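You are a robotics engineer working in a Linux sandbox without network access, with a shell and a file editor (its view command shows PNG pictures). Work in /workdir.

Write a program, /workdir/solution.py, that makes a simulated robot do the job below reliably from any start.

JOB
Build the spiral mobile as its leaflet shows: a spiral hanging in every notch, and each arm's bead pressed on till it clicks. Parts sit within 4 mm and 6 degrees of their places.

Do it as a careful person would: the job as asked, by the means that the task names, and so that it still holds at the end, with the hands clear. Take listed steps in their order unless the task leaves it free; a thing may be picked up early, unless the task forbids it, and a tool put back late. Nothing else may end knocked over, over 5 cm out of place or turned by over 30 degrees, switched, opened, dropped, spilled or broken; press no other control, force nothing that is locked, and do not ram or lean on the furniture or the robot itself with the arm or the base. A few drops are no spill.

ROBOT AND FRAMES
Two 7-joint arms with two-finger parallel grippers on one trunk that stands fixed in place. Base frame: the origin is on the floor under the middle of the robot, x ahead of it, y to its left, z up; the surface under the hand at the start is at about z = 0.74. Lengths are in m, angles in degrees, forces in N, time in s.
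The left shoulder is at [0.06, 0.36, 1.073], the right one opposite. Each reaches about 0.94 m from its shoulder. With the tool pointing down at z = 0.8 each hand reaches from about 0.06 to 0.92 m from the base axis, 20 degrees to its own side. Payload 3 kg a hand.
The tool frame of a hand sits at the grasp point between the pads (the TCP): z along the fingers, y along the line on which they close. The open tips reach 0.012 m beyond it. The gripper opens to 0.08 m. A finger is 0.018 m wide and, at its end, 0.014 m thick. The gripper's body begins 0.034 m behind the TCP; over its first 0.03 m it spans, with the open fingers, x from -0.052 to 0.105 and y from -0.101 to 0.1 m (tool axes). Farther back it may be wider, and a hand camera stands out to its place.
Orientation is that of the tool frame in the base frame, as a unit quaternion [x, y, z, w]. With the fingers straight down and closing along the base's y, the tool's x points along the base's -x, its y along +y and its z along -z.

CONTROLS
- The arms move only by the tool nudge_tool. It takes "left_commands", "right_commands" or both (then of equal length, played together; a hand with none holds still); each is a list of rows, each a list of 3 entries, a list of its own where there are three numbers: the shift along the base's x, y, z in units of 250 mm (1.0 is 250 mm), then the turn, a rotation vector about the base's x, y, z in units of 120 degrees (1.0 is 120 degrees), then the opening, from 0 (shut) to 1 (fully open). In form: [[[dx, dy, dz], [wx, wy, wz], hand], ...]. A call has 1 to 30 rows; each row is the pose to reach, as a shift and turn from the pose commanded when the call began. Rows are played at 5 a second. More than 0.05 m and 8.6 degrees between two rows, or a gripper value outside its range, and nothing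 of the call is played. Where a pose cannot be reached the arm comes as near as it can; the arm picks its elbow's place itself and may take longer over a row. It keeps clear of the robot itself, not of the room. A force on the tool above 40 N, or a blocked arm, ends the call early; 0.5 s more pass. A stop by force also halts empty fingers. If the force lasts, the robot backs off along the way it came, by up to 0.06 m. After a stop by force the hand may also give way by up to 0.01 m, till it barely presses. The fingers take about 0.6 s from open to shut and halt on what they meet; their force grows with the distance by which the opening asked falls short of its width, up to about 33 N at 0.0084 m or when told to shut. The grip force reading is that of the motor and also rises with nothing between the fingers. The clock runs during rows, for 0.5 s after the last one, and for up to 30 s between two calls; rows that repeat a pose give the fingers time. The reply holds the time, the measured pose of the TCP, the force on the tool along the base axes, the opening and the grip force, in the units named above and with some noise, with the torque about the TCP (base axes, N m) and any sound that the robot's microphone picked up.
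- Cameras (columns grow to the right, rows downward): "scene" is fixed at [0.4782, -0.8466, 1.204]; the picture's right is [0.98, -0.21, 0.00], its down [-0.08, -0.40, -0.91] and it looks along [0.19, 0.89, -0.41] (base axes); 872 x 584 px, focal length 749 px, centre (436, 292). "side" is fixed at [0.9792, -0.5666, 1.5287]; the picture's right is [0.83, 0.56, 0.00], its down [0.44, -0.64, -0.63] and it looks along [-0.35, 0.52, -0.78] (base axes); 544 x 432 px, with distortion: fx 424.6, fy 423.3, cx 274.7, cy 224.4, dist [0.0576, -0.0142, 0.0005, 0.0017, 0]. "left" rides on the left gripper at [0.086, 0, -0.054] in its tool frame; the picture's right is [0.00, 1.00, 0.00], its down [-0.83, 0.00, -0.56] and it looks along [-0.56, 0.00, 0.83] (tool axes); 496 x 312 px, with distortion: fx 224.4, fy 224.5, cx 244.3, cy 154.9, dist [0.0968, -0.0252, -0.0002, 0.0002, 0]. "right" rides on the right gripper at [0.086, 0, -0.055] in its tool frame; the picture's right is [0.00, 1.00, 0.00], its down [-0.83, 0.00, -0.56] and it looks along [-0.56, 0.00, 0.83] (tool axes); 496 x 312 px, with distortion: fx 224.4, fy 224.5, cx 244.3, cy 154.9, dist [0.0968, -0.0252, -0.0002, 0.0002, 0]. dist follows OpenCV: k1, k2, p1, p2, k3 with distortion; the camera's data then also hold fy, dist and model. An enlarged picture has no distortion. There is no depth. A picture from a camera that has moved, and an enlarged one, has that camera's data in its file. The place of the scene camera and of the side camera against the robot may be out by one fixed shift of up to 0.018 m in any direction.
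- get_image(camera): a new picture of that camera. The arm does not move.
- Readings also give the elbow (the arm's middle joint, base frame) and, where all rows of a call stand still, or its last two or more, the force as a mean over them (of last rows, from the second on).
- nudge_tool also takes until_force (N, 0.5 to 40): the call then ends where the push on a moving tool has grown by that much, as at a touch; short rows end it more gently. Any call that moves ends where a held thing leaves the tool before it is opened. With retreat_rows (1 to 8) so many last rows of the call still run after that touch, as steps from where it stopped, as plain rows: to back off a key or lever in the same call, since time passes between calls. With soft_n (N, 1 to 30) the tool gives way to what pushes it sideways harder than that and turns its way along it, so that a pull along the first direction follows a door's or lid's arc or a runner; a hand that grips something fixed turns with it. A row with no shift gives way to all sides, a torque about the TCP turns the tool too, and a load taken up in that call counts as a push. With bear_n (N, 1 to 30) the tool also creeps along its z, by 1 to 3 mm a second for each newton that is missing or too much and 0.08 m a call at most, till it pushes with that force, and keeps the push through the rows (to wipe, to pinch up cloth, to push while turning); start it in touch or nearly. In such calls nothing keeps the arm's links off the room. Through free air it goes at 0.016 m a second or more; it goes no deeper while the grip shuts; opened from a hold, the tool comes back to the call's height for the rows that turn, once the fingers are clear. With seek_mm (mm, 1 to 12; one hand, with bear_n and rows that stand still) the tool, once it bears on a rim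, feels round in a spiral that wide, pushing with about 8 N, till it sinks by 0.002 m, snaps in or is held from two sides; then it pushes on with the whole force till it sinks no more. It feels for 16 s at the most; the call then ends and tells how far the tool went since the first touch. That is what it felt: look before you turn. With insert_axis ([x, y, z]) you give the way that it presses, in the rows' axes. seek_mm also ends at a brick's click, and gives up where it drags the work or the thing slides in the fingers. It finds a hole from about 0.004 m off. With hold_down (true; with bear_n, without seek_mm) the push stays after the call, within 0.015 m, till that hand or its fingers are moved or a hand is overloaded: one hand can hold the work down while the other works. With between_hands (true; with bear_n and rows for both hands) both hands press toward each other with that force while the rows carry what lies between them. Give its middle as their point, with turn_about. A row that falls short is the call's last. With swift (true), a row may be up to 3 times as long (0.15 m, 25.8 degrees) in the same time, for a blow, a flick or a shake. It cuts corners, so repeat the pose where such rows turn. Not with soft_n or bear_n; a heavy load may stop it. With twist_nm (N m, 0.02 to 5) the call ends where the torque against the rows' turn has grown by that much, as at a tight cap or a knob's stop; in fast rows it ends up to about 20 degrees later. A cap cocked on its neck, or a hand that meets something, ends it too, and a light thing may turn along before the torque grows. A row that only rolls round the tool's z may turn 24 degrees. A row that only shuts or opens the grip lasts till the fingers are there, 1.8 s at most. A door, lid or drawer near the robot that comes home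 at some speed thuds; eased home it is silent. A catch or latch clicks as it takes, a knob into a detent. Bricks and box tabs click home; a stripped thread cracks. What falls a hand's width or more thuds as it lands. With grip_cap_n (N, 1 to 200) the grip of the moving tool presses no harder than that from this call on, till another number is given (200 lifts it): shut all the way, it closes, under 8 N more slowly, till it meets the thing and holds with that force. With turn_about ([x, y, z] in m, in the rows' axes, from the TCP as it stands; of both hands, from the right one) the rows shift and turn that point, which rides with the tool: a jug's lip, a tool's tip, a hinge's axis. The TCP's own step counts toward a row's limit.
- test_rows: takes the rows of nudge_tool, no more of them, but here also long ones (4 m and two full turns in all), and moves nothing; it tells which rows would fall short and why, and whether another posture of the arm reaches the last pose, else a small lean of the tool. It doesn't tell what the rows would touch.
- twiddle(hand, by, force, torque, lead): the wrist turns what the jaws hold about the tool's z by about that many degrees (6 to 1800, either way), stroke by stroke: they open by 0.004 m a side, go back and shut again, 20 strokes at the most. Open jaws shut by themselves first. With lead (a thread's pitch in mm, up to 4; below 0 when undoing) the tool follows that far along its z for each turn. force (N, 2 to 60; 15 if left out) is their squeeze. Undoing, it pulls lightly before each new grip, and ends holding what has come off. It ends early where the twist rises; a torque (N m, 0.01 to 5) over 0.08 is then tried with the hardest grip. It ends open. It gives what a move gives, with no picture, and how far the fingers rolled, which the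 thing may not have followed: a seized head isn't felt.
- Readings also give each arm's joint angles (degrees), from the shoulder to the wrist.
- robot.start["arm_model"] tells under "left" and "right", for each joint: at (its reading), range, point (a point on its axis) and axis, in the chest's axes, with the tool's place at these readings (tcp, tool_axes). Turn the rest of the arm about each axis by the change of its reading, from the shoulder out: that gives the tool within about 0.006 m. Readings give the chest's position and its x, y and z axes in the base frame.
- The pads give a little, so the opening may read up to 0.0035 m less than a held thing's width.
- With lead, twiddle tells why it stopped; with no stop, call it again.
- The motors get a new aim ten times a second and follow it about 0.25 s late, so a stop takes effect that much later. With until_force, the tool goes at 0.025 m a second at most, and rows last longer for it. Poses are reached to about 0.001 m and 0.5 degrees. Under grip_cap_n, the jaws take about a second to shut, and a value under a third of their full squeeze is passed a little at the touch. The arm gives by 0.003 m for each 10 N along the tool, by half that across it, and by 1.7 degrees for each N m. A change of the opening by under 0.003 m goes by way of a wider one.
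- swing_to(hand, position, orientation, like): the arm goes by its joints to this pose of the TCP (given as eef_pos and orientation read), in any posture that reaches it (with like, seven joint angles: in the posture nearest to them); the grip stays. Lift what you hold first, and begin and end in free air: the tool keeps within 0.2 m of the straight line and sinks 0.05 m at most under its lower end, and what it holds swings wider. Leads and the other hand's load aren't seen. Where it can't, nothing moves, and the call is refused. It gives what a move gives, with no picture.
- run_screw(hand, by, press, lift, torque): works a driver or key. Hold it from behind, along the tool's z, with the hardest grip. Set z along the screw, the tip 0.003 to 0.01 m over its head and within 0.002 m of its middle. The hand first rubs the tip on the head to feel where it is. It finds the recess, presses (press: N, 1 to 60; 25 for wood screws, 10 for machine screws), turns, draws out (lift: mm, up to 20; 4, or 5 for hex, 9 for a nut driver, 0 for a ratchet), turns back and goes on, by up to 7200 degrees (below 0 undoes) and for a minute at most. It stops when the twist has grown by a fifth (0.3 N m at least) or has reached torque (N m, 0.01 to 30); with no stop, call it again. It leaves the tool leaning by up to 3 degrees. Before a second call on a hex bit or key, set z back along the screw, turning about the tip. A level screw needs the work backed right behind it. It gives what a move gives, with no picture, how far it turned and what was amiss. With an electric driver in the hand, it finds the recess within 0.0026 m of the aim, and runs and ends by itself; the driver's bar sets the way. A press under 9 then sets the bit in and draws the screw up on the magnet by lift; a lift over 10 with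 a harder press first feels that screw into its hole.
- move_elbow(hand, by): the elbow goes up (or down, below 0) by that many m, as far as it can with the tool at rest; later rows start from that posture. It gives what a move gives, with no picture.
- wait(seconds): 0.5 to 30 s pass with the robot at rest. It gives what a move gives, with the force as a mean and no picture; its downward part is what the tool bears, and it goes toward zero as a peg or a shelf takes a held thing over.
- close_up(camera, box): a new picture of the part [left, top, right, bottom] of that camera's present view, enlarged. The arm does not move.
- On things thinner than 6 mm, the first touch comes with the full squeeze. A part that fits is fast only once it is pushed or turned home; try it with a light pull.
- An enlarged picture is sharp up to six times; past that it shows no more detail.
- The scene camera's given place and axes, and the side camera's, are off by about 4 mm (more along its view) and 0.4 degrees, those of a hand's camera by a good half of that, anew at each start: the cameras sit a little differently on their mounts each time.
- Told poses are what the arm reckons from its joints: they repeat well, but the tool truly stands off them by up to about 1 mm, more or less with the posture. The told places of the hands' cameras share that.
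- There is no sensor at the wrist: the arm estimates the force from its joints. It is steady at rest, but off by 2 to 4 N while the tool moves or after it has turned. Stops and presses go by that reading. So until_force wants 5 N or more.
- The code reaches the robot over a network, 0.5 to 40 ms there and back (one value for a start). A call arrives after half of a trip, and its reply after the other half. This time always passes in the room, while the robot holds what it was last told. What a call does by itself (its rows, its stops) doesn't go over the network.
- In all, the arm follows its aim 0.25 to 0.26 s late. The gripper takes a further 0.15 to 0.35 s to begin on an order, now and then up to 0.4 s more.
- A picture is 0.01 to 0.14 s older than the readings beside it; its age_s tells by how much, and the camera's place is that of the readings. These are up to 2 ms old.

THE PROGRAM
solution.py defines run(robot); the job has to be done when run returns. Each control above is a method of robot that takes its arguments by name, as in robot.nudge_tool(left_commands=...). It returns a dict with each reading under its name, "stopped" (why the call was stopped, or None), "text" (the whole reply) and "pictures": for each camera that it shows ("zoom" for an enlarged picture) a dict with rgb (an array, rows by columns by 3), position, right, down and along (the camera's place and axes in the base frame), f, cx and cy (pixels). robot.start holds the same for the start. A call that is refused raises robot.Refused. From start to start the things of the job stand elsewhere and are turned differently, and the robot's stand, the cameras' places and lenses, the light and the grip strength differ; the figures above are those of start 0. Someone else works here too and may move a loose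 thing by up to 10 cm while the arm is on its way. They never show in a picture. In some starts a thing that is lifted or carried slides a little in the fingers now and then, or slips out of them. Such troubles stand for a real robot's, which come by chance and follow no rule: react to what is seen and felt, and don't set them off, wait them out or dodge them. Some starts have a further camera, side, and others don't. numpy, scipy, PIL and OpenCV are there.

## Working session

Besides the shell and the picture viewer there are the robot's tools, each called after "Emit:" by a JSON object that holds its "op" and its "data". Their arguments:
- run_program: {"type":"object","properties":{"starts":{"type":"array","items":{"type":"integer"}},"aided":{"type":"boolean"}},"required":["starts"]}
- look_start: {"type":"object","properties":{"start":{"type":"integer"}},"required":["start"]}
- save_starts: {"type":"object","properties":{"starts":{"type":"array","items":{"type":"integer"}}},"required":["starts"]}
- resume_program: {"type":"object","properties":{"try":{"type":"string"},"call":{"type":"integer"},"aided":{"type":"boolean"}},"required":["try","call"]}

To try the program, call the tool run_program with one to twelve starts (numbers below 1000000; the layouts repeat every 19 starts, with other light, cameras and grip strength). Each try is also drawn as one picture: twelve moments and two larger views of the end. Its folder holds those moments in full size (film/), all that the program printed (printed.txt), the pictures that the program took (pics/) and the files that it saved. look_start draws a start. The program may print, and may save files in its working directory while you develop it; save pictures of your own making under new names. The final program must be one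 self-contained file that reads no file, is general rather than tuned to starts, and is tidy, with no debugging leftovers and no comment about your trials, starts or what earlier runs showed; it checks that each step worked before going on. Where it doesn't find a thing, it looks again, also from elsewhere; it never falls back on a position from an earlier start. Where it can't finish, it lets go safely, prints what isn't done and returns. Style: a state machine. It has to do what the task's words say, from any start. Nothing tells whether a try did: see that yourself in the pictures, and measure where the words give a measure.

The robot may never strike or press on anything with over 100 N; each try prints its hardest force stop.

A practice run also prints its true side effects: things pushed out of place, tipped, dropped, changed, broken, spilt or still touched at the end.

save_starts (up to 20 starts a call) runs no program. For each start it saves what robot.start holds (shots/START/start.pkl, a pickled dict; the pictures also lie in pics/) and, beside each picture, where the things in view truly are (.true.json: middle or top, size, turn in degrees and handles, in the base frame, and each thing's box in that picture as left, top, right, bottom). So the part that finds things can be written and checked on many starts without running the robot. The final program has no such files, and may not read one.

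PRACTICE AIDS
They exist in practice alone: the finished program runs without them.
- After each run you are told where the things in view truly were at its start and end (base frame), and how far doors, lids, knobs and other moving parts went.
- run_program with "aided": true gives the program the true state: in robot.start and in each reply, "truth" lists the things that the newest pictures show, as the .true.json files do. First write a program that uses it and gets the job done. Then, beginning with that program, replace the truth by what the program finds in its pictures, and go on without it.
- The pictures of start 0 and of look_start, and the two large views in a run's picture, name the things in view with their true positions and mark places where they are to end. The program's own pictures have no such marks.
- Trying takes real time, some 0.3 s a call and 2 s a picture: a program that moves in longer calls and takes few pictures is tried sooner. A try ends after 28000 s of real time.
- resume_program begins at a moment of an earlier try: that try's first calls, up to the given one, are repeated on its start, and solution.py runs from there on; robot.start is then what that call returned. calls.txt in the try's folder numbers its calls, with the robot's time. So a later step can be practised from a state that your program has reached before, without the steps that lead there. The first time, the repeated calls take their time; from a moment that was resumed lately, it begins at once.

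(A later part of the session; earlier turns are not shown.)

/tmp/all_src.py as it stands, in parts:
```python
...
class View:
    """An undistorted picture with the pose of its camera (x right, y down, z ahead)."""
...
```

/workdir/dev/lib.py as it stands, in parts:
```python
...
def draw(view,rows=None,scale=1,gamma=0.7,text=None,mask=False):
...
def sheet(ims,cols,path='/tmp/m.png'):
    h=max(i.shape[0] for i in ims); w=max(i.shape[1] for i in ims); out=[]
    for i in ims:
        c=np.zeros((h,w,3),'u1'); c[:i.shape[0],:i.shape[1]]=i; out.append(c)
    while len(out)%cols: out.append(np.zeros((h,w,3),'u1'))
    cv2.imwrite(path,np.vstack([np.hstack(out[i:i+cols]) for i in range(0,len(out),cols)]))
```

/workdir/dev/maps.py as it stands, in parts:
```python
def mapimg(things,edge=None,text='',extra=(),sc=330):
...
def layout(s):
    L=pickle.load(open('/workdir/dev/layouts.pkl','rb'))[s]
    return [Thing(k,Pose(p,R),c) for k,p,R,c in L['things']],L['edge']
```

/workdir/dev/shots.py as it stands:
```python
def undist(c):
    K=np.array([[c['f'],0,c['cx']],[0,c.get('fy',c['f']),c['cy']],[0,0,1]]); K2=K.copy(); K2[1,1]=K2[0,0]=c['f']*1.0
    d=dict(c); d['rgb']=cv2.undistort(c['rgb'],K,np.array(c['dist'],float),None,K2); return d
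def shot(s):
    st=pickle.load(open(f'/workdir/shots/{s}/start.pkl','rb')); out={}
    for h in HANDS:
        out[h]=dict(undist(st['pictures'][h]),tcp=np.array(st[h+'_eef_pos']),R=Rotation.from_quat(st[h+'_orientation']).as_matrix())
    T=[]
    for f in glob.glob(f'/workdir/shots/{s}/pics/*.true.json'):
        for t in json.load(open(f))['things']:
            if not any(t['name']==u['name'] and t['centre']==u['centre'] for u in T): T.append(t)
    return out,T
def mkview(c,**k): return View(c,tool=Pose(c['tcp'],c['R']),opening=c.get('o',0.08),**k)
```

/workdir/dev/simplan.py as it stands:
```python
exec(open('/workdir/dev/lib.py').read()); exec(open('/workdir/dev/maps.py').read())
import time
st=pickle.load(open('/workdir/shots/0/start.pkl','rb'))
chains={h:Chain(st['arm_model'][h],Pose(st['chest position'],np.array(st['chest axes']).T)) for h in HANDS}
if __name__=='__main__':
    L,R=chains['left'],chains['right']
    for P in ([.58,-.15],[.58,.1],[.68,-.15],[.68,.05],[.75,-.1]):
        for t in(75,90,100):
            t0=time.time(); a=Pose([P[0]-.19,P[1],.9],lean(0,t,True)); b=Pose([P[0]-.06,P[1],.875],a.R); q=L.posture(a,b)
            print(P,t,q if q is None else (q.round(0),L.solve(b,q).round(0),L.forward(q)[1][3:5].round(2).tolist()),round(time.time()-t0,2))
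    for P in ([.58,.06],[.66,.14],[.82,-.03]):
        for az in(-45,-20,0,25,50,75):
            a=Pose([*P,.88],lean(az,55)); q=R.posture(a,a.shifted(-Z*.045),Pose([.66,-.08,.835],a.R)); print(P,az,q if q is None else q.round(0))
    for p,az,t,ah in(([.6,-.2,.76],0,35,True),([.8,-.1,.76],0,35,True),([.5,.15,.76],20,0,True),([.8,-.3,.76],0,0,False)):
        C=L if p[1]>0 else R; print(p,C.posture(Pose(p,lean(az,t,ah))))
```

View /workdir/start0/pics/000_scene.png

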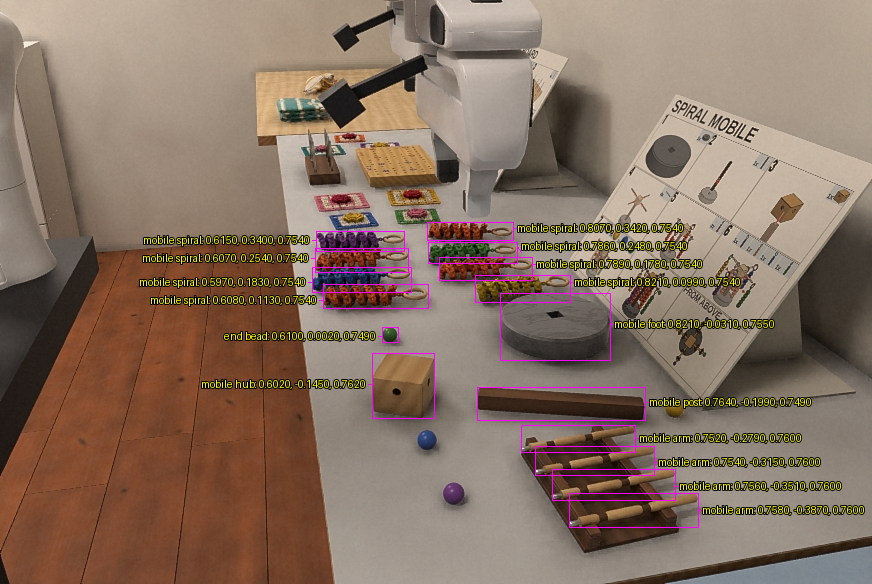

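```bash
cd /workdir; cat > /tmp/t1.py <<'E'
exec(open('/workdir/dev/simplan.py').read().split("if __name__")[0])
ims=[]
for s in range(19):
    th,edge=layout(s); ims.append(mapimg(th,edge,str(s),sc=280))
sheet(ims,5)
E
python3 /tmp/t1.py; cat runs/016_start3/solution.py | sed -n '/^def run/,$p'
```

```text
def run(robot):
    b=B(robot); P={}; h='right'
    H=np.array([0.579,0.025,0]); d=dirn(9)
    def T(*n): b.truth=[t for t in b.truth if t['centre'][2]>0.8]; b.tr(*n)
    b.move(h,b.pos(h)+dirn(99)*0.0012+[0,0,-0.001]+d*0.016,step=0.004); b.show(h); P['a']=b.zoom_at(h,b.pos(h)+d*0.01,3); T('bead','arm')
    for i in range(9):
        b.move(h,b.pos(h)+d*0.003,step=0.001,hold=2); b.show(h); log('    L',b.last['left_force']); P['s%d'%i]=b.zoom_at(h,b.pos(h)+d*0.01,3); T('bead','arm')
        if b.last['stopped'] or 'click' in b.last['text']: break
    log(b.last['text'],list(b.last))
    b.grip(h,0.04); b.move(h,b.pos(h)-d*0.05); P['rel']=b.zoom_at('scene',H-d*0.1+[0,0,0.93],6); T('bead','arm','hub')
    b.grip('left',0.08); b.move('left',b.pos('left')+[0,0,0.05]); b.pic('scene');  T('bead','arm','hub','spiral')
    pickle.dump(P,open('P.pkl','wb'))
```

View /tmp/m.png

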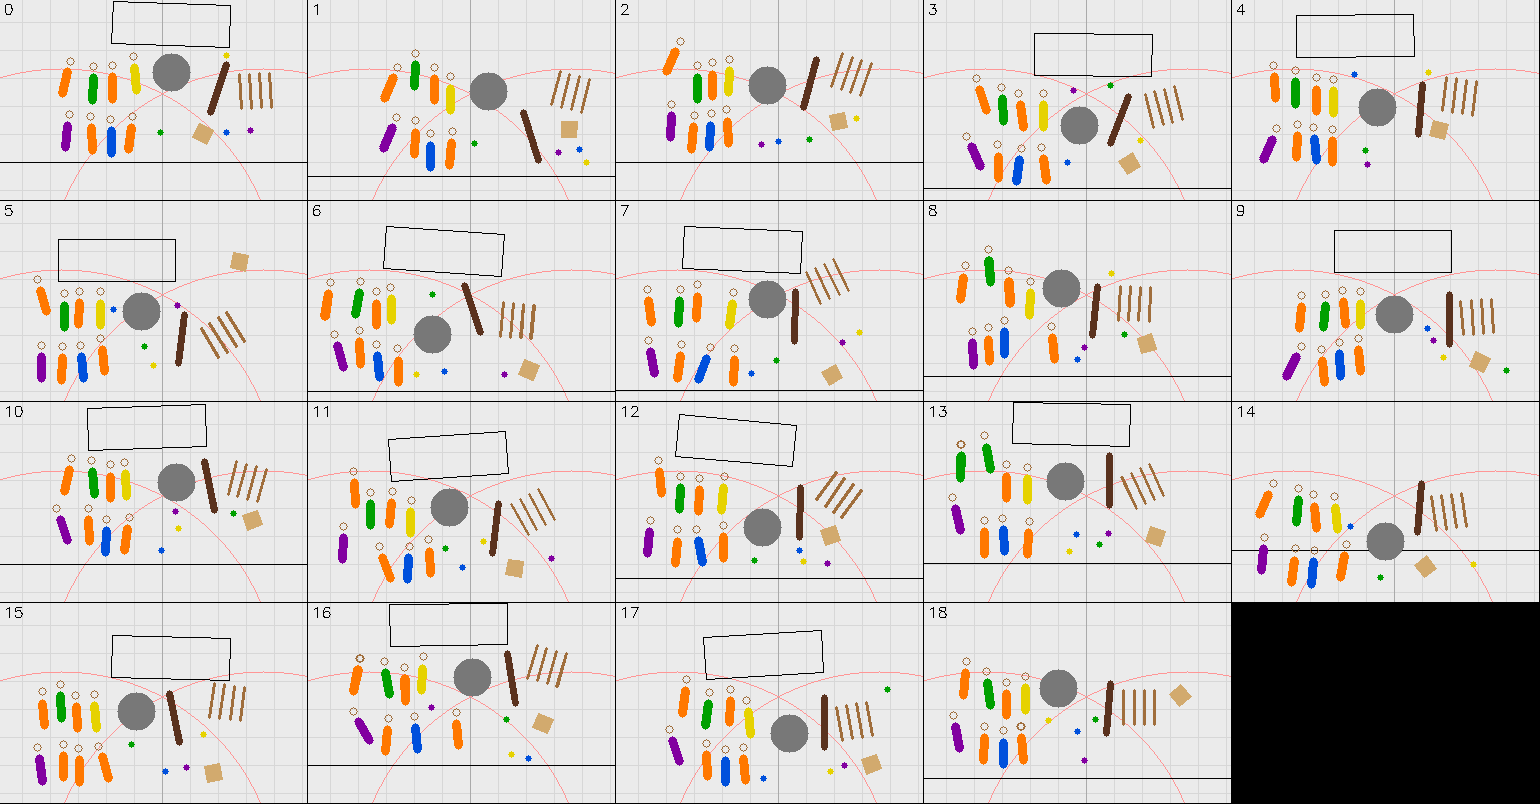

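```bash
cd /workdir; for r in 007 008 009 010 011 012 013 014 015; do echo "=== $r"; sed -n '/^def run/,$p' runs/${r}_start3/solution.py | cut -c1-260; done
```

```text
=== 007
def run(robot):
    b=B(robot); h='right'; b.pic('scene')
    b.move('left',[0.45,0.35,1.08])
    post=b.thing('mobile post')[0]; foot=b.thing('mobile foot')[0]; hub=b.thing('mobile hub')[0]
    az=post['yaw']+90; c=np.array(post['centre']); c[2]=0.7555
    b.move(h,c+[0,0,0.2],ori(0,0)); b.roll(h,-180); b.show(h,'rolled')
    R=ori(az,35,True)
    b.move(h,c+[0,0,0.08],R,o=0.045); b.show(h)
    b.pic(h)
    b.move(h,c,R,step=0.02); b.show(h,'at post')
    b.grip(h,0); b.show(h,'grip')
    b.move(h,c+[0,0,0.2]); b.show(h,'lift'); b.pic(h); b.tr('post')
    b.roll(h,180); b.show(h)
    fa=wrap(foot['yaw']-20,90)+20
    R=ori(fa,55); f=np.array(foot['centre'])
    tgt=f+[0,0,0.015+0.089+0.008]-dirn(fa)*0.0065
    b.move(h,tgt+[0,0,0.04],R); b.show(h)
    b.move(h,tgt,R); b.show(h); b.pic(h); b.tr('post','foot')
    t=b.thing('mobile post')[0]['centre']
    b.move(h,b.pos(h)+[f[0]-t[0],f[1]-t[1],0]); b.show(h); b.zoom_at(h,f+[0,0,0.02],3); b.zoom_at('scene',f+[0,0,0.02]);b.tr('post','foot')
    b.move(h,b.pos(h)+[0,0,-0.04],step=0.002,until_force=8); b.show(h,'down'); b.zoom_at(h,f+[0,0,0.02],3); b.tr('post','foot')
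    b.still(h,5,bear_n=15,seek_mm=4,insert_axis=[0,0,-1]); b.show(h,'seek'); b.zoom_at(h,f+[0,0,0.02],3); b.tr('post','foot')
=== 008
def run(robot):
    b=B(robot); h='right'
    b.grip(h,0.05); b.move(h,b.pos(h)-b.R(h)[:,2]*0.08); b.move(h,[0.5,-0.15,0.98],ori(0,0),o=0.08); b.pic(h); b.pic('scene'); b.tr('post','foot','hub')
    post=b.thing('mobile post')[0]; foot=b.thing('mobile foot')[0]; hub=b.thing('mobile hub')[0]
    az=wrap(hub['yaw'],90); c=np.array(hub['centre']); c[2]=0.78
    b.move(h,c+[0,0,0.06],ori(az,0)); b.move(h,c,step=0.02); b.grip(h,0); b.show(h,'grip')
    b.call('wait',seconds=1); b.show(h)
    b.move(h,c+[0,0,0.2]); b.call('wait',seconds=1); b.show(h); b.pic(h); b.tr('hub')
    f=np.array(foot['centre']); f[2]=0.924+0.04+0.01
    b.move(h,f,ori(wrap(foot['yaw'],90),0)); b.show(h); b.zoom_at('scene',f-[0,0,0.04]); b.tr('hub','post')
    b.move(h,b.pos(h)+[0,0,-0.05],step=0.002,until_force=8); b.show(h,'down'); b.zoom_at('scene',f-[0,0,0.04]); b.tr('hub','post')
    b.move(h,b.pos(h)+[0,0,-0.01],step=0.001,until_force=20); b.show(h,'down'); b.pic(h); b.tr('hub','post')
    b.move(h,b.pos(h)+[0,0,0.015],step=0.002); b.call('wait',seconds=1); b.show(h,'up'); b.pic('scene'); b.tr('hub','post','foot')
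    b.move(h,b.pos(h)+[0,0,-0.02],step=0.002,until_force=8); b.show(h,'down'); b.pic('scene'); b.tr('hub','post','foot')
    b.grip(h,0.07); b.grip(h,0); b.show(h,'regrip')
    b.move(h,None,rot(Z,45)@b.R(h),astep=5); b.show(h,'turn'); b.pic('scene'); b.tr('hub','post','foot')
    b.move(h,None,rot(Z,45)@b.R(h),astep=8); b.show(h,'turn'); b.pic('scene'); b.tr('hub','post','foot')
    b.move(h,b.pos(h)+[-0.04,0,0],step=0.004); b.show(h,'drag'); b.pic('scene'); b.tr('hub','post','foot')
    b.move(h,b.pos(h)+[-0.04,0,0],step=0.004); b.show(h,'drag'); b.pic('scene'); b.tr('hub','post','foot')
    b.grip(h,0.08); b.move(h,b.pos(h)+[0,0,0.1]); b.pic('scene'); b.tr('hub','post','foot')
=== 009
def run(robot):
    b=B(robot); h='right'
    f=b.pos(h)
    b.move(h,f,ori(wrap(foot['yaw'],90),0)); b.show(h); b.zoom_at('scene',f-[0,0,0.04]); b.tr('hub','post')
    b.move(h,b.pos(h)+[0,0,-0.05],step=0.002,until_force=8); b.show(h,'down'); b.zoom_at('scene',f-[0,0,0.04]); b.tr('hub','post')
    b.move(h,b.pos(h)+[0,0,-0.01],step=0.001,until_force=20); b.show(h,'down'); b.pic(h); b.tr('hub','post')
    b.move(h,b.pos(h)+[0,0,0.015],step=0.002); b.call('wait',seconds=1); b.show(h,'up'); b.pic('scene'); b.tr('hub','post','foot')
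    b.move(h,b.pos(h)+[0,0,-0.02],step=0.002,until_force=8); b.show(h,'down'); b.pic('scene'); b.tr('hub','post','foot')
    b.grip(h,0.07); b.grip(h,0); b.show(h,'regrip')
    b.move(h,None,rot(Z,45)@b.R(h),astep=5); b.show(h,'turn'); b.pic('scene'); b.tr('hub','post','foot')
    b.move(h,None,rot(Z,45)@b.R(h),astep=8); b.show(h,'turn'); b.pic('scene'); b.tr('hub','post','foot')
    b.move(h,b.pos(h)+[-0.04,0,0],step=0.004); b.show(h,'drag'); b.pic('scene'); b.tr('hub','post','foot')
    b.move(h,b.pos(h)+[-0.04,0,0],step=0.004); b.show(h,'drag'); b.pic('scene'); b.tr('hub','post','foot')
    b.grip(h,0.08); b.move(h,b.pos(h)+[0,0,0.1]); b.pic('scene'); b.tr('hub','post','foot')
=== 010
def run(robot):
    b=B(robot); h='right'
    f=b.pos(h)
    b.show(h); b.zoom_at('scene',f-[0,0,0.04]); b.tr('hub','post')
    b.move(h,b.pos(h)+[0,0,-0.05],step=0.002,until_force=8); b.show(h,'down'); b.zoom_at('scene',f-[0,0,0.04]); b.tr('hub','post')
    b.move(h,b.pos(h)+[0,0,-0.01],step=0.001,until_force=20); b.show(h,'down'); b.pic(h); b.tr('hub','post')
    b.move(h,b.pos(h)+[0,0,0.015],step=0.002); b.call('wait',seconds=1); b.show(h,'up'); b.pic('scene'); b.tr('hub','post','foot')
    b.move(h,b.pos(h)+[0,0,-0.02],step=0.002,until_force=8); b.show(h,'down'); b.pic('scene'); b.tr('hub','post','foot')
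    b.grip(h,0.07); b.grip(h,0); b.show(h,'regrip')
    b.move(h,None,rot(Z,45)@b.R(h),astep=5); b.show(h,'turn'); b.pic('scene'); b.tr('hub','post','foot')
    b.move(h,None,rot(Z,45)@b.R(h),astep=8); b.show(h,'turn'); b.pic('scene'); b.tr('hub','post','foot')
    b.move(h,b.pos(h)+[-0.04,0,0],step=0.004); b.show(h,'drag'); b.pic('scene'); b.tr('hub','post','foot')
    b.move(h,b.pos(h)+[-0.04,0,0],step=0.004); b.show(h,'drag'); b.pic('scene'); b.tr('hub','post','foot')
    b.grip(h,0.08); b.move(h,b.pos(h)+[0,0,0.1]); b.pic('scene'); b.tr('hub','post','foot')
=== 011
def run(robot):
    b=B(robot); h='right'; P={}
    b.pic('scene'); arms=b.thing('mobile arm'); a=arms[0]; c=np.array(a['centre']); az=a['yaw']+90
    hub=b.thing('mobile hub')[0]; H=np.array(hub['centre']); ha=wrap(hub['yaw'],90)
    b.move(h,[0.5,-0.1,1.05],ori(0,0))
    b.move(h,c+[0,0,0.12],ori(az,-20),o=0.08); b.show(h)
    for i,d in enumerate((-0.045,-0.015,0.015,0.045)): P['arm%d'%i]=b.zoom_at(h,c+dirn(az)*d,6)
    P['rack']=b.pic(h)
    b.move(h,c+[0,0,0.06],ori(az,15),o=0.022); P['rack2']=b.pic(h)
    b.move(h,c+[0,0,0.002]-dirn(az)*0.012,step=0.01); b.show(h); b.grip(h,0); b.show(h,'grip')
    b.move(h,b.pos(h)+[0,0,0.06],step=0.01); P['held']=b.pic(h); P['held2']=b.zoom(h,[165,60,330,260]); b.tr('arm')
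    b.move(h,[0.55,-0.15,0.96])
    tgt=np.array([H[0],H[1],0.934+0.002])-dirn(ha)*(0.028+0.0605+0.012+0.01)
    b.move(h,tgt,ori(ha,15)); b.show(h); P['pre']=b.pic(h); P['pre2']=b.zoom_at(h,H+[0,0,0.008]-dirn(ha)*0.028,4); P['pre3']=b.zoom_at('scene',H+[0,0,0.008]-dirn(ha)*0.028); b.tr('arm','hub')
    pickle.dump(P,open('P.pkl','wb'))
=== 012
def run(robot):
    b=B(robot); h='right'; P={}
    H=np.array([0.579,0.025,0.934]); d=dirn(10)
    for i in range(8):
        b.move(h,b.pos(h)+d*0.004,step=0.002,until_force=6); b.show(h); P['s%d'%i]=b.zoom_at('scene',H-d*0.05,5); 
        b.truth=[t for t in b.truth if t['centre'][2]>0.9]; b.tr('arm','hub')
        if b.last['stopped']: break
    b.grip(h,0.025); b.move(h,b.pos(h)+[0,0,0.05]); P['rel']=b.zoom_at('scene',H-d*0.05,5); b.truth=[t for t in b.truth if t['centre'][2]>0.9]; b.tr('arm','hub')
    b.grip(h,0.08); b.move(h,[0.5,-0.2,1.0],ori(0,0))
    P['f1']=b.zoom(h,[90,200,190,290]); P['f2']=b.zoom(h,[296,200,396,290])
    pickle.dump(P,open('P.pkl','wb'))
=== 013
def run(robot):
    b=B(robot); h='left'; P={}
    b.move('right',[0.5,-0.35,1.05],ori(0,0)); b.pic('scene')
    s=min(b.thing('mobile spiral'),key=lambda t:np.hypot(t['centre'][0]-0.506,t['centre'][1]-0.315)); c=np.array(s['centre']); az=s['yaw']+90
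    b.move(h,[0.5,0.3,1.0],ori(0,0)); b.roll(h,180)
    ring=c+dirn(az)*0.0565; g=ring-dirn(az)*0.052; g[2]=0.7545
    b.move(h,g+[0,0,0.12],ori(az,25,True)); b.show(h); P['v']=b.pic(h); P['ring']=b.zoom_at(h,ring,4); P['body']=b.zoom_at(h,c,1.8); 
    b.move(h,g+[0,0,0.05],ori(az,0,True),o=0.05); b.move(h,g,step=0.01); b.grip(h,0,grip_cap_n=15); b.show(h,'grip'); P['g']=b.pic(h)
    b.move(h,g+[0,0,0.1]); b.truth=[]; P['l']=b.pic(h); b.truth=[t for t in b.truth if t['centre'][2]>0.8]; b.tr('spiral')
    b.move(h,[0.36,0.15,0.95]); b.move(h,[0.33,0.0,0.92],ori(25,30,True)); b.show(h)
    b.move(h,[0.33,0.0,0.90],ori(25,60,True)); b.show(h)
    H=np.array([0.579,0.025,0]); d=dirn(10)
    b.move(h,H-d*0.16+[0,0,0.929-0.052],ori(10,90,True)); b.show(h); P['pre']=b.pic(h);  P['pre2']=b.zoom_at('scene',H-d*0.14+[0,0,0.9],2.5); b.truth=[t for t in b.truth if t['centre'][2]>0.8]; b.tr('spiral','arm')
    pickle.dump(P,open('P.pkl','wb'))
=== 014
def run(robot):
    b=B(robot); h='left'; P={}
    H=np.array([0.579,0.025,0]); d=dirn(10)
    def T(*n): b.truth=[t for t in b.truth if t['centre'][2]>0.8]; b.tr(*n)
    b.move(h,H-d*0.0595+[0,0,0.931-0.052],step=0.01); b.show(h); P['in']=b.pic(h); P['in2']=b.zoom_at('scene',H-d*0.1+[0,0,0.93],4); T('spiral','arm','hub')
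    b.move(h,b.pos(h)+[0,0,-0.0075],step=0.003); b.show(h); P['low']=b.zoom_at('scene',H-d*0.1+[0,0,0.93],4); T('spiral','arm','hub')
    b.grip(h,0.05); b.move(h,b.pos(h)-d*0.1,step=0.02); b.show(h); P['out']=b.pic(h); P['out2']=b.zoom_at('scene',H-d*0.06+[0,0,0.87],2.5); T('spiral','arm','hub','post')
    b.call('wait',seconds=2); b.pic('scene'); T('spiral','arm','hub','post')
    b.move(h,[0.36,0.1,0.98],ori(25,60,True)); b.show(h); b.move(h,[0.4,0.25,1.03],ori(0,0,True)); b.show(h); b.roll(h,-180); b.show(h)
    h='right'
    c=np.array([0.776,-0.087,0.7535])
    b.move(h,c+[0,0,0.2],ori(0,0)); b.show(h)
    b.move(h,c+[0,0,0.07],ori(0,0),o=0.04); P['bead']=b.zoom_at(h,c-[0,0,0.006],6); b.tr('bead')
    t=b.thing('end bead')[0]['centre']; c[:2]=t[:2]
    b.move(h,c,step=0.01); b.show(h); b.grip(h,0); b.show(h); b.move(h,c+[0,0,0.2]); P['b']=b.zoom_at(h,b.pos(h),4); b.tr('bead'); b.show(h)
    pickle.dump(P,open('P.pkl','wb'))
=== 015
def run(robot):
    b=B(robot); P={}
    H=np.array([0.579,0.025,0]); d=dirn(10)
    def T(*n): b.truth=[t for t in b.truth if t['centre'][2]>0.8]; b.tr(*n)
    h='right'; b.move(h,[0.5,-0.25,1.0]); b.roll(h,-180)
    h='left'; b.roll(h,180); b.move(h,H+[0,0,1.03],ori(10,0,True),o=0.08); b.move(h,H+[0,0,0.9525],step=0.01); b.grip(h,0,grip_cap_n=200); b.show(h,'hold'); b.pic('scene'); T('hub','arm')
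    h='right'
    b.move(h,[0.35,-0.15,0.97]); b.move(h,[0.33,-0.02,0.95],ori(-10,30,True)); b.show(h); b.move(h,[0.35,-0.01,0.94],ori(-10,60,True)); b.show(h)
    b.move(h,H-d*0.165+[0,0,0.928],ori(10,91,True)); b.show(h);  P['pre']=b.pic(h);  P['pre2']=b.zoom_at('scene',H-d*0.14+[0,0,0.93],6); T('bead','arm','hub')
    P['pre3']=b.zoom_at(h,H-d*0.14+[0,0,0.928],3)
    pickle.dump(P,open('P.pkl','wb'))
```

```bash
cd /workdir; python3 - <<'E'
import pickle
st=pickle.load(open('shots/0/start.pkl','rb'))
print(list(st)); print({k:(v if k!='rgb' else v.shape) for k,v in st['pictures']['left'].items()})
print(st['arm_model']['left']['range'], st['arm_model']['right']['range'])
P=pickle.load(open('runs/017_start3/P.pkl','rb')); print(list(P)); print({k:(v if k!='rgb' else v.shape) for k,v in P['s_left_0'].items()}); print({k:(v if k!='rgb' else v.shape) for k,v in P['f_left_0.08_1'].items()})
E
cat dev/tdet.py | head -40; tail -30 dev/calib2.py | cut -c1-220
```

```text
['stopped', 'text', 'time', 'left_eef_pos', 'left_orientation', 'left_force', 'left_moment', 'left_opening', 'left_grip_force', 'left_joint angles', 'left_elbow', 'right_eef_pos', 'right_orientation', 'right_force', 'right_moment', 'right_opening', 'right_grip_force', 'right_joint angles', 'right_elbow', 'chest position', 'chest axes', 'pictures', 'arm_model']
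{'position': array([0.593 , 0.1587, 1.0863]), 'right': array([-3.e-04,  1.e+00, -8.e-04]), 'down': array([8.261e-01, 6.000e-04, 5.636e-01]), 'along': array([ 5.636e-01, -6.000e-04, -8.261e-01]), 'f': 224.4, 'cx': 244.3, 'cy': 154.9, 'fy': 224.5, 'dist': array([ 0.0968, -0.0252, -0.0002,  0.0002,  0.    ]), 'model': 'radial', 'age_s': 0.024, 'rgb': (312, 496, 3)}
[[-164.0, 164.0], [-99.0, 99.0], [-164.0, 164.0], [6.0, 174.0], [-164.0, 164.0], [-33.0, 179.0], [-209.0, 119.0]] [[-164.0, 164.0], [-99.0, 99.0], [-164.0, 164.0], [6.0, 174.0], [-164.0, 164.0], [-33.0, 179.0], [-209.0, 119.0]]
['f_left_0.08_-1', 'f_left_0.08_1', 'f_left_0.04_-1', 'f_left_0.04_1', 'f_right_0.08_-1', 'f_right_0.08_1', 'f_right_0.04_-1', 'f_right_0.04_1', 's_left_0', 'r_left_0', 's_left_1', 's_left_2', 's_left_3', 's_right_0', 'r_right_0', 's_right_1', 's_right_2', 's_right_3', 'h_left_0', 'h_left_1', 'h_left_2', 'h_left_3', 'h_left_4', 'h_left_5', 'h_left_6', 'h_left_7', 'h_left_8', 'h_left_9', 'h_right_0', 'h_right_1', 'h_right_2', 'h_right_3', 'h_right_4', 'h_right_5', 'h_right_6', 'h_right_7', 'h_right_8', 'h_right_9']
{'position': array([0.4246, 0.3289, 1.1681]), 'right': array([-0.001,  1.   ,  0.002]), 'down': array([9.107e-01, 1.000e-04, 4.130e-01]), 'along': array([ 0.413 ,  0.0023, -0.9107]), 'f': 232.8, 'cx': 244.7, 'cy': 154.6, 'age_s': 0.031, 'rgb': (312, 496, 3), 'tcp': array([0.4998, 0.3295, 1.1   ]), 'R': array([[-0.98553705, -0.00182338, -0.16945027],
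       [-0.00216364,  0.999996  ,  0.00182338],
       [ 0.16944627,  0.00216364, -0.98553705]]), 'o': 0.08, 'hand': 'left'}
{'position': array([0.4246, 0.3289, 1.1681]), 'right': array([-0.001,  1.   ,  0.002]), 'down': array([0.9107, 0.    , 0.413 ]), 'along': array([ 0.413 ,  0.0023, -0.9107]), 'f': 917.3, 'cx': -202.1, 'cy': -230.7, 'age_s': 0.022, 'rgb': (312, 496, 3), 'tcp': array([0.4998, 0.3295, 1.1   ]), 'R': array([[-0.98553705, -0.00182338, -0.16945027],
       [-0.00216364,  0.999996  ,  0.00182338],
       [ 0.16944627,  0.00216364, -0.98553705]]), 'o': 0.08, 'hand': 'left'}
exec(open('/workdir/dev/lib.py').read()); exec(open('/workdir/dev/shots.py').read())
import time,collections
OUT={'foot':socket_outline,'post':post_outline,'hub':hub_outline,'arm':arm_outline,'spiral':ring_outline,'leaflet':leaflet_outline}
def rows_of(t,v): return placed(OUT.get(t.kind) or (lambda e:bead_outline(e,t.colour)),t.pose)(np.zeros(6),v)
if __name__=='__main__':
  tot=collections.Counter(); err=collections.defaultdict(list); ims=[]; tm=collections.Counter()
  for s in map(int,sys.argv[1:]):
    o,T=shot(s)
    for h in HANDS:
        c=o[h]; ok=c['rgb'].max(2)>0; ok=cv2.erode(ok.astype('u1'),np.ones((3,3)))>0
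        w=table_colour(mkview(c)); v=mkview(c,white=w/128); fm=v.finger_mask()|~ok; v.finger_mask=lambda fm=fm:fm.astype('u1'); cl=Classes(v); F=[]
        for k,f in FINDERS.items(): t0=time.time(); F+=list(f(cl)); tm[k]+=time.time()-t0
        msg=[]; used=set()
        for t in T:
            k=t['name'].split()[-1]; p=np.array(t['centre']); d=heading(t['yaw']+90); L={'post':.095,'arm':.075,'spiral':.08,'hub':.045,'foot':.04,'bead':.018}[k]
            vis=v.shows(np.vstack([spaced(p-L*d,p+L*d,20)+q*np.cross(Z,d)*(L if k in('hub','foot','bead') else .02)+Z*z for q in(-1,0,1) for z in((-.022,.022) if k=='hub' else (0.01,))]),3).all()
            m=[f for f in F if f.kind==k and norm((f.middle-p)[:2])<0.015]; used|=set(map(id,m))
            if m:
                e=(m[0].middle-p)*1000; ya=m[0].pose.yaw if k!='post' else azimuth_of(m[0].pose.R[:,2])
                err[k].append([*e[:2],wrap(ya-t['yaw']-90,90 if k in('hub','foot') else 180) if k!='bead' else 0,m[0].merit])
                if k in('arm','spiral') and m[0].pose.R[0,0]<0: msg.append('rev '+k)
            if vis: tot[k]+=1
            if vis and not m: msg.append(f'miss {k} {p[:2]} d={norm(p-v.pose.p):.2f}'); tot['miss '+k]+=1
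        lf=[f for f in F if f.kind=='leaflet']; tot['leaf']+=len(lf)
        for f in F:
            if id(f) not in used and f.kind!='leaflet' and not(f.kind=='bead' and f.colour!='green') and not(lf and behind_leaflet(lf[0],f.pose.p,v.pose.p)): msg.append(f'false {f.name} {f.middle[:2]} {f.merit:.2f}')
        if msg: print(s,h,msg)
        if len(sys.argv)<5: ims.append(draw(v,np.vstack([rows_of(f,v) for f in F]),1.5,text=f'{s} {h}',mask=True))
  print(dict(tot),{k:round(v,1) for k,v in tm.items()})
  for k,e in err.items(): e=np.array(e); print(k,len(e),'mean',e.mean(0).round(2),'sd',e.std(0).round(2),'max',np.abs(e[:,:3]).max(0).round(1),e[:,3].min().round(2))
  if ims: sheet(ims,2)
sets={}
for s,P in D.items():
    for h in HANDS:
        vs=[]
        for o in(0.08,0.04):
            for g in(-1,1):
                c=P[f'f_{h}_{o}_{g}']; v=View(c); v.T=Pose(c['tcp'],c['R']); v.o=c['o']; vs.append(v)
        sets[s,h]=vs
sg=[0.0025]*3+[0.2]*3+[0.0003]
L=L0.copy()
for it in range(3):
    M={}
    for k,vs in sets.items():
        x,q=fit(lambda x,v:outl(x[:6],L,v,x[6]),sg,vs); M[k]=x
        if it==2: print(k,x[:3]*1000,x[3:6],x[6]*1000,q,[v.o for v in vs[::2]])
    keys=list(sets); allv=[]
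    for j,k in enumerate(keys):
        for v in sets[k]: v.j=j; allv.append(v)
    base=np.array([M[k] for k in keys]); sig=np.tile(sg,(8,1)); 
    base[0,:6]=he[:6]; base[1,:6]=he[6:12]; sig[:2,:6]=[.00008]*3+[.02]*3
    if it==0: sig[2:]=0
    n=56
    def big(x,v):
        m=base[v.j]+x[7*v.j:7*v.j+7]; return outl(m[:6],L+x[n:].reshape(5,2,3),v,m[6])
    ls=np.ones((5,2,3))*0.0005
    x,q=fit(big,np.r_[sig.ravel(),ls.ravel()],allv[:8] if it==0 else allv,search=(0.5,) if it==0 else ())
    L=L+x[n:].reshape(5,2,3); print(q)
print((L*1000).round(2).tolist()); print(he[:12])
ims=[draw(v,outl(M[k][:6],L,v,M[k][6])) for k in [(3,'left'),(1,'right'),(13,'left')] for v in sets[k][:3]]
sheet(ims,3)
```

```bash
cd /workdir; cat > /tmp/t2.py <<'E'
exec(open('/workdir/dev/lib.py').read())
ims=[]
for r,ks in (('011',['arm0','held','pre','pre2']),('013',['l']),('014',['out']),('015',['pre3']),('016',['a','s8'])):
    P=pickle.load(open(f'/workdir/runs/{r}_start3/P.pkl','rb'))
    for k in ks:
        if k not in P: k=list(P)[-2]
        ims.append(draw(View(P[k]),text=r+k))
sheet(ims,3)
E
python3 /tmp/t2.py
```

```text
(no output)
```

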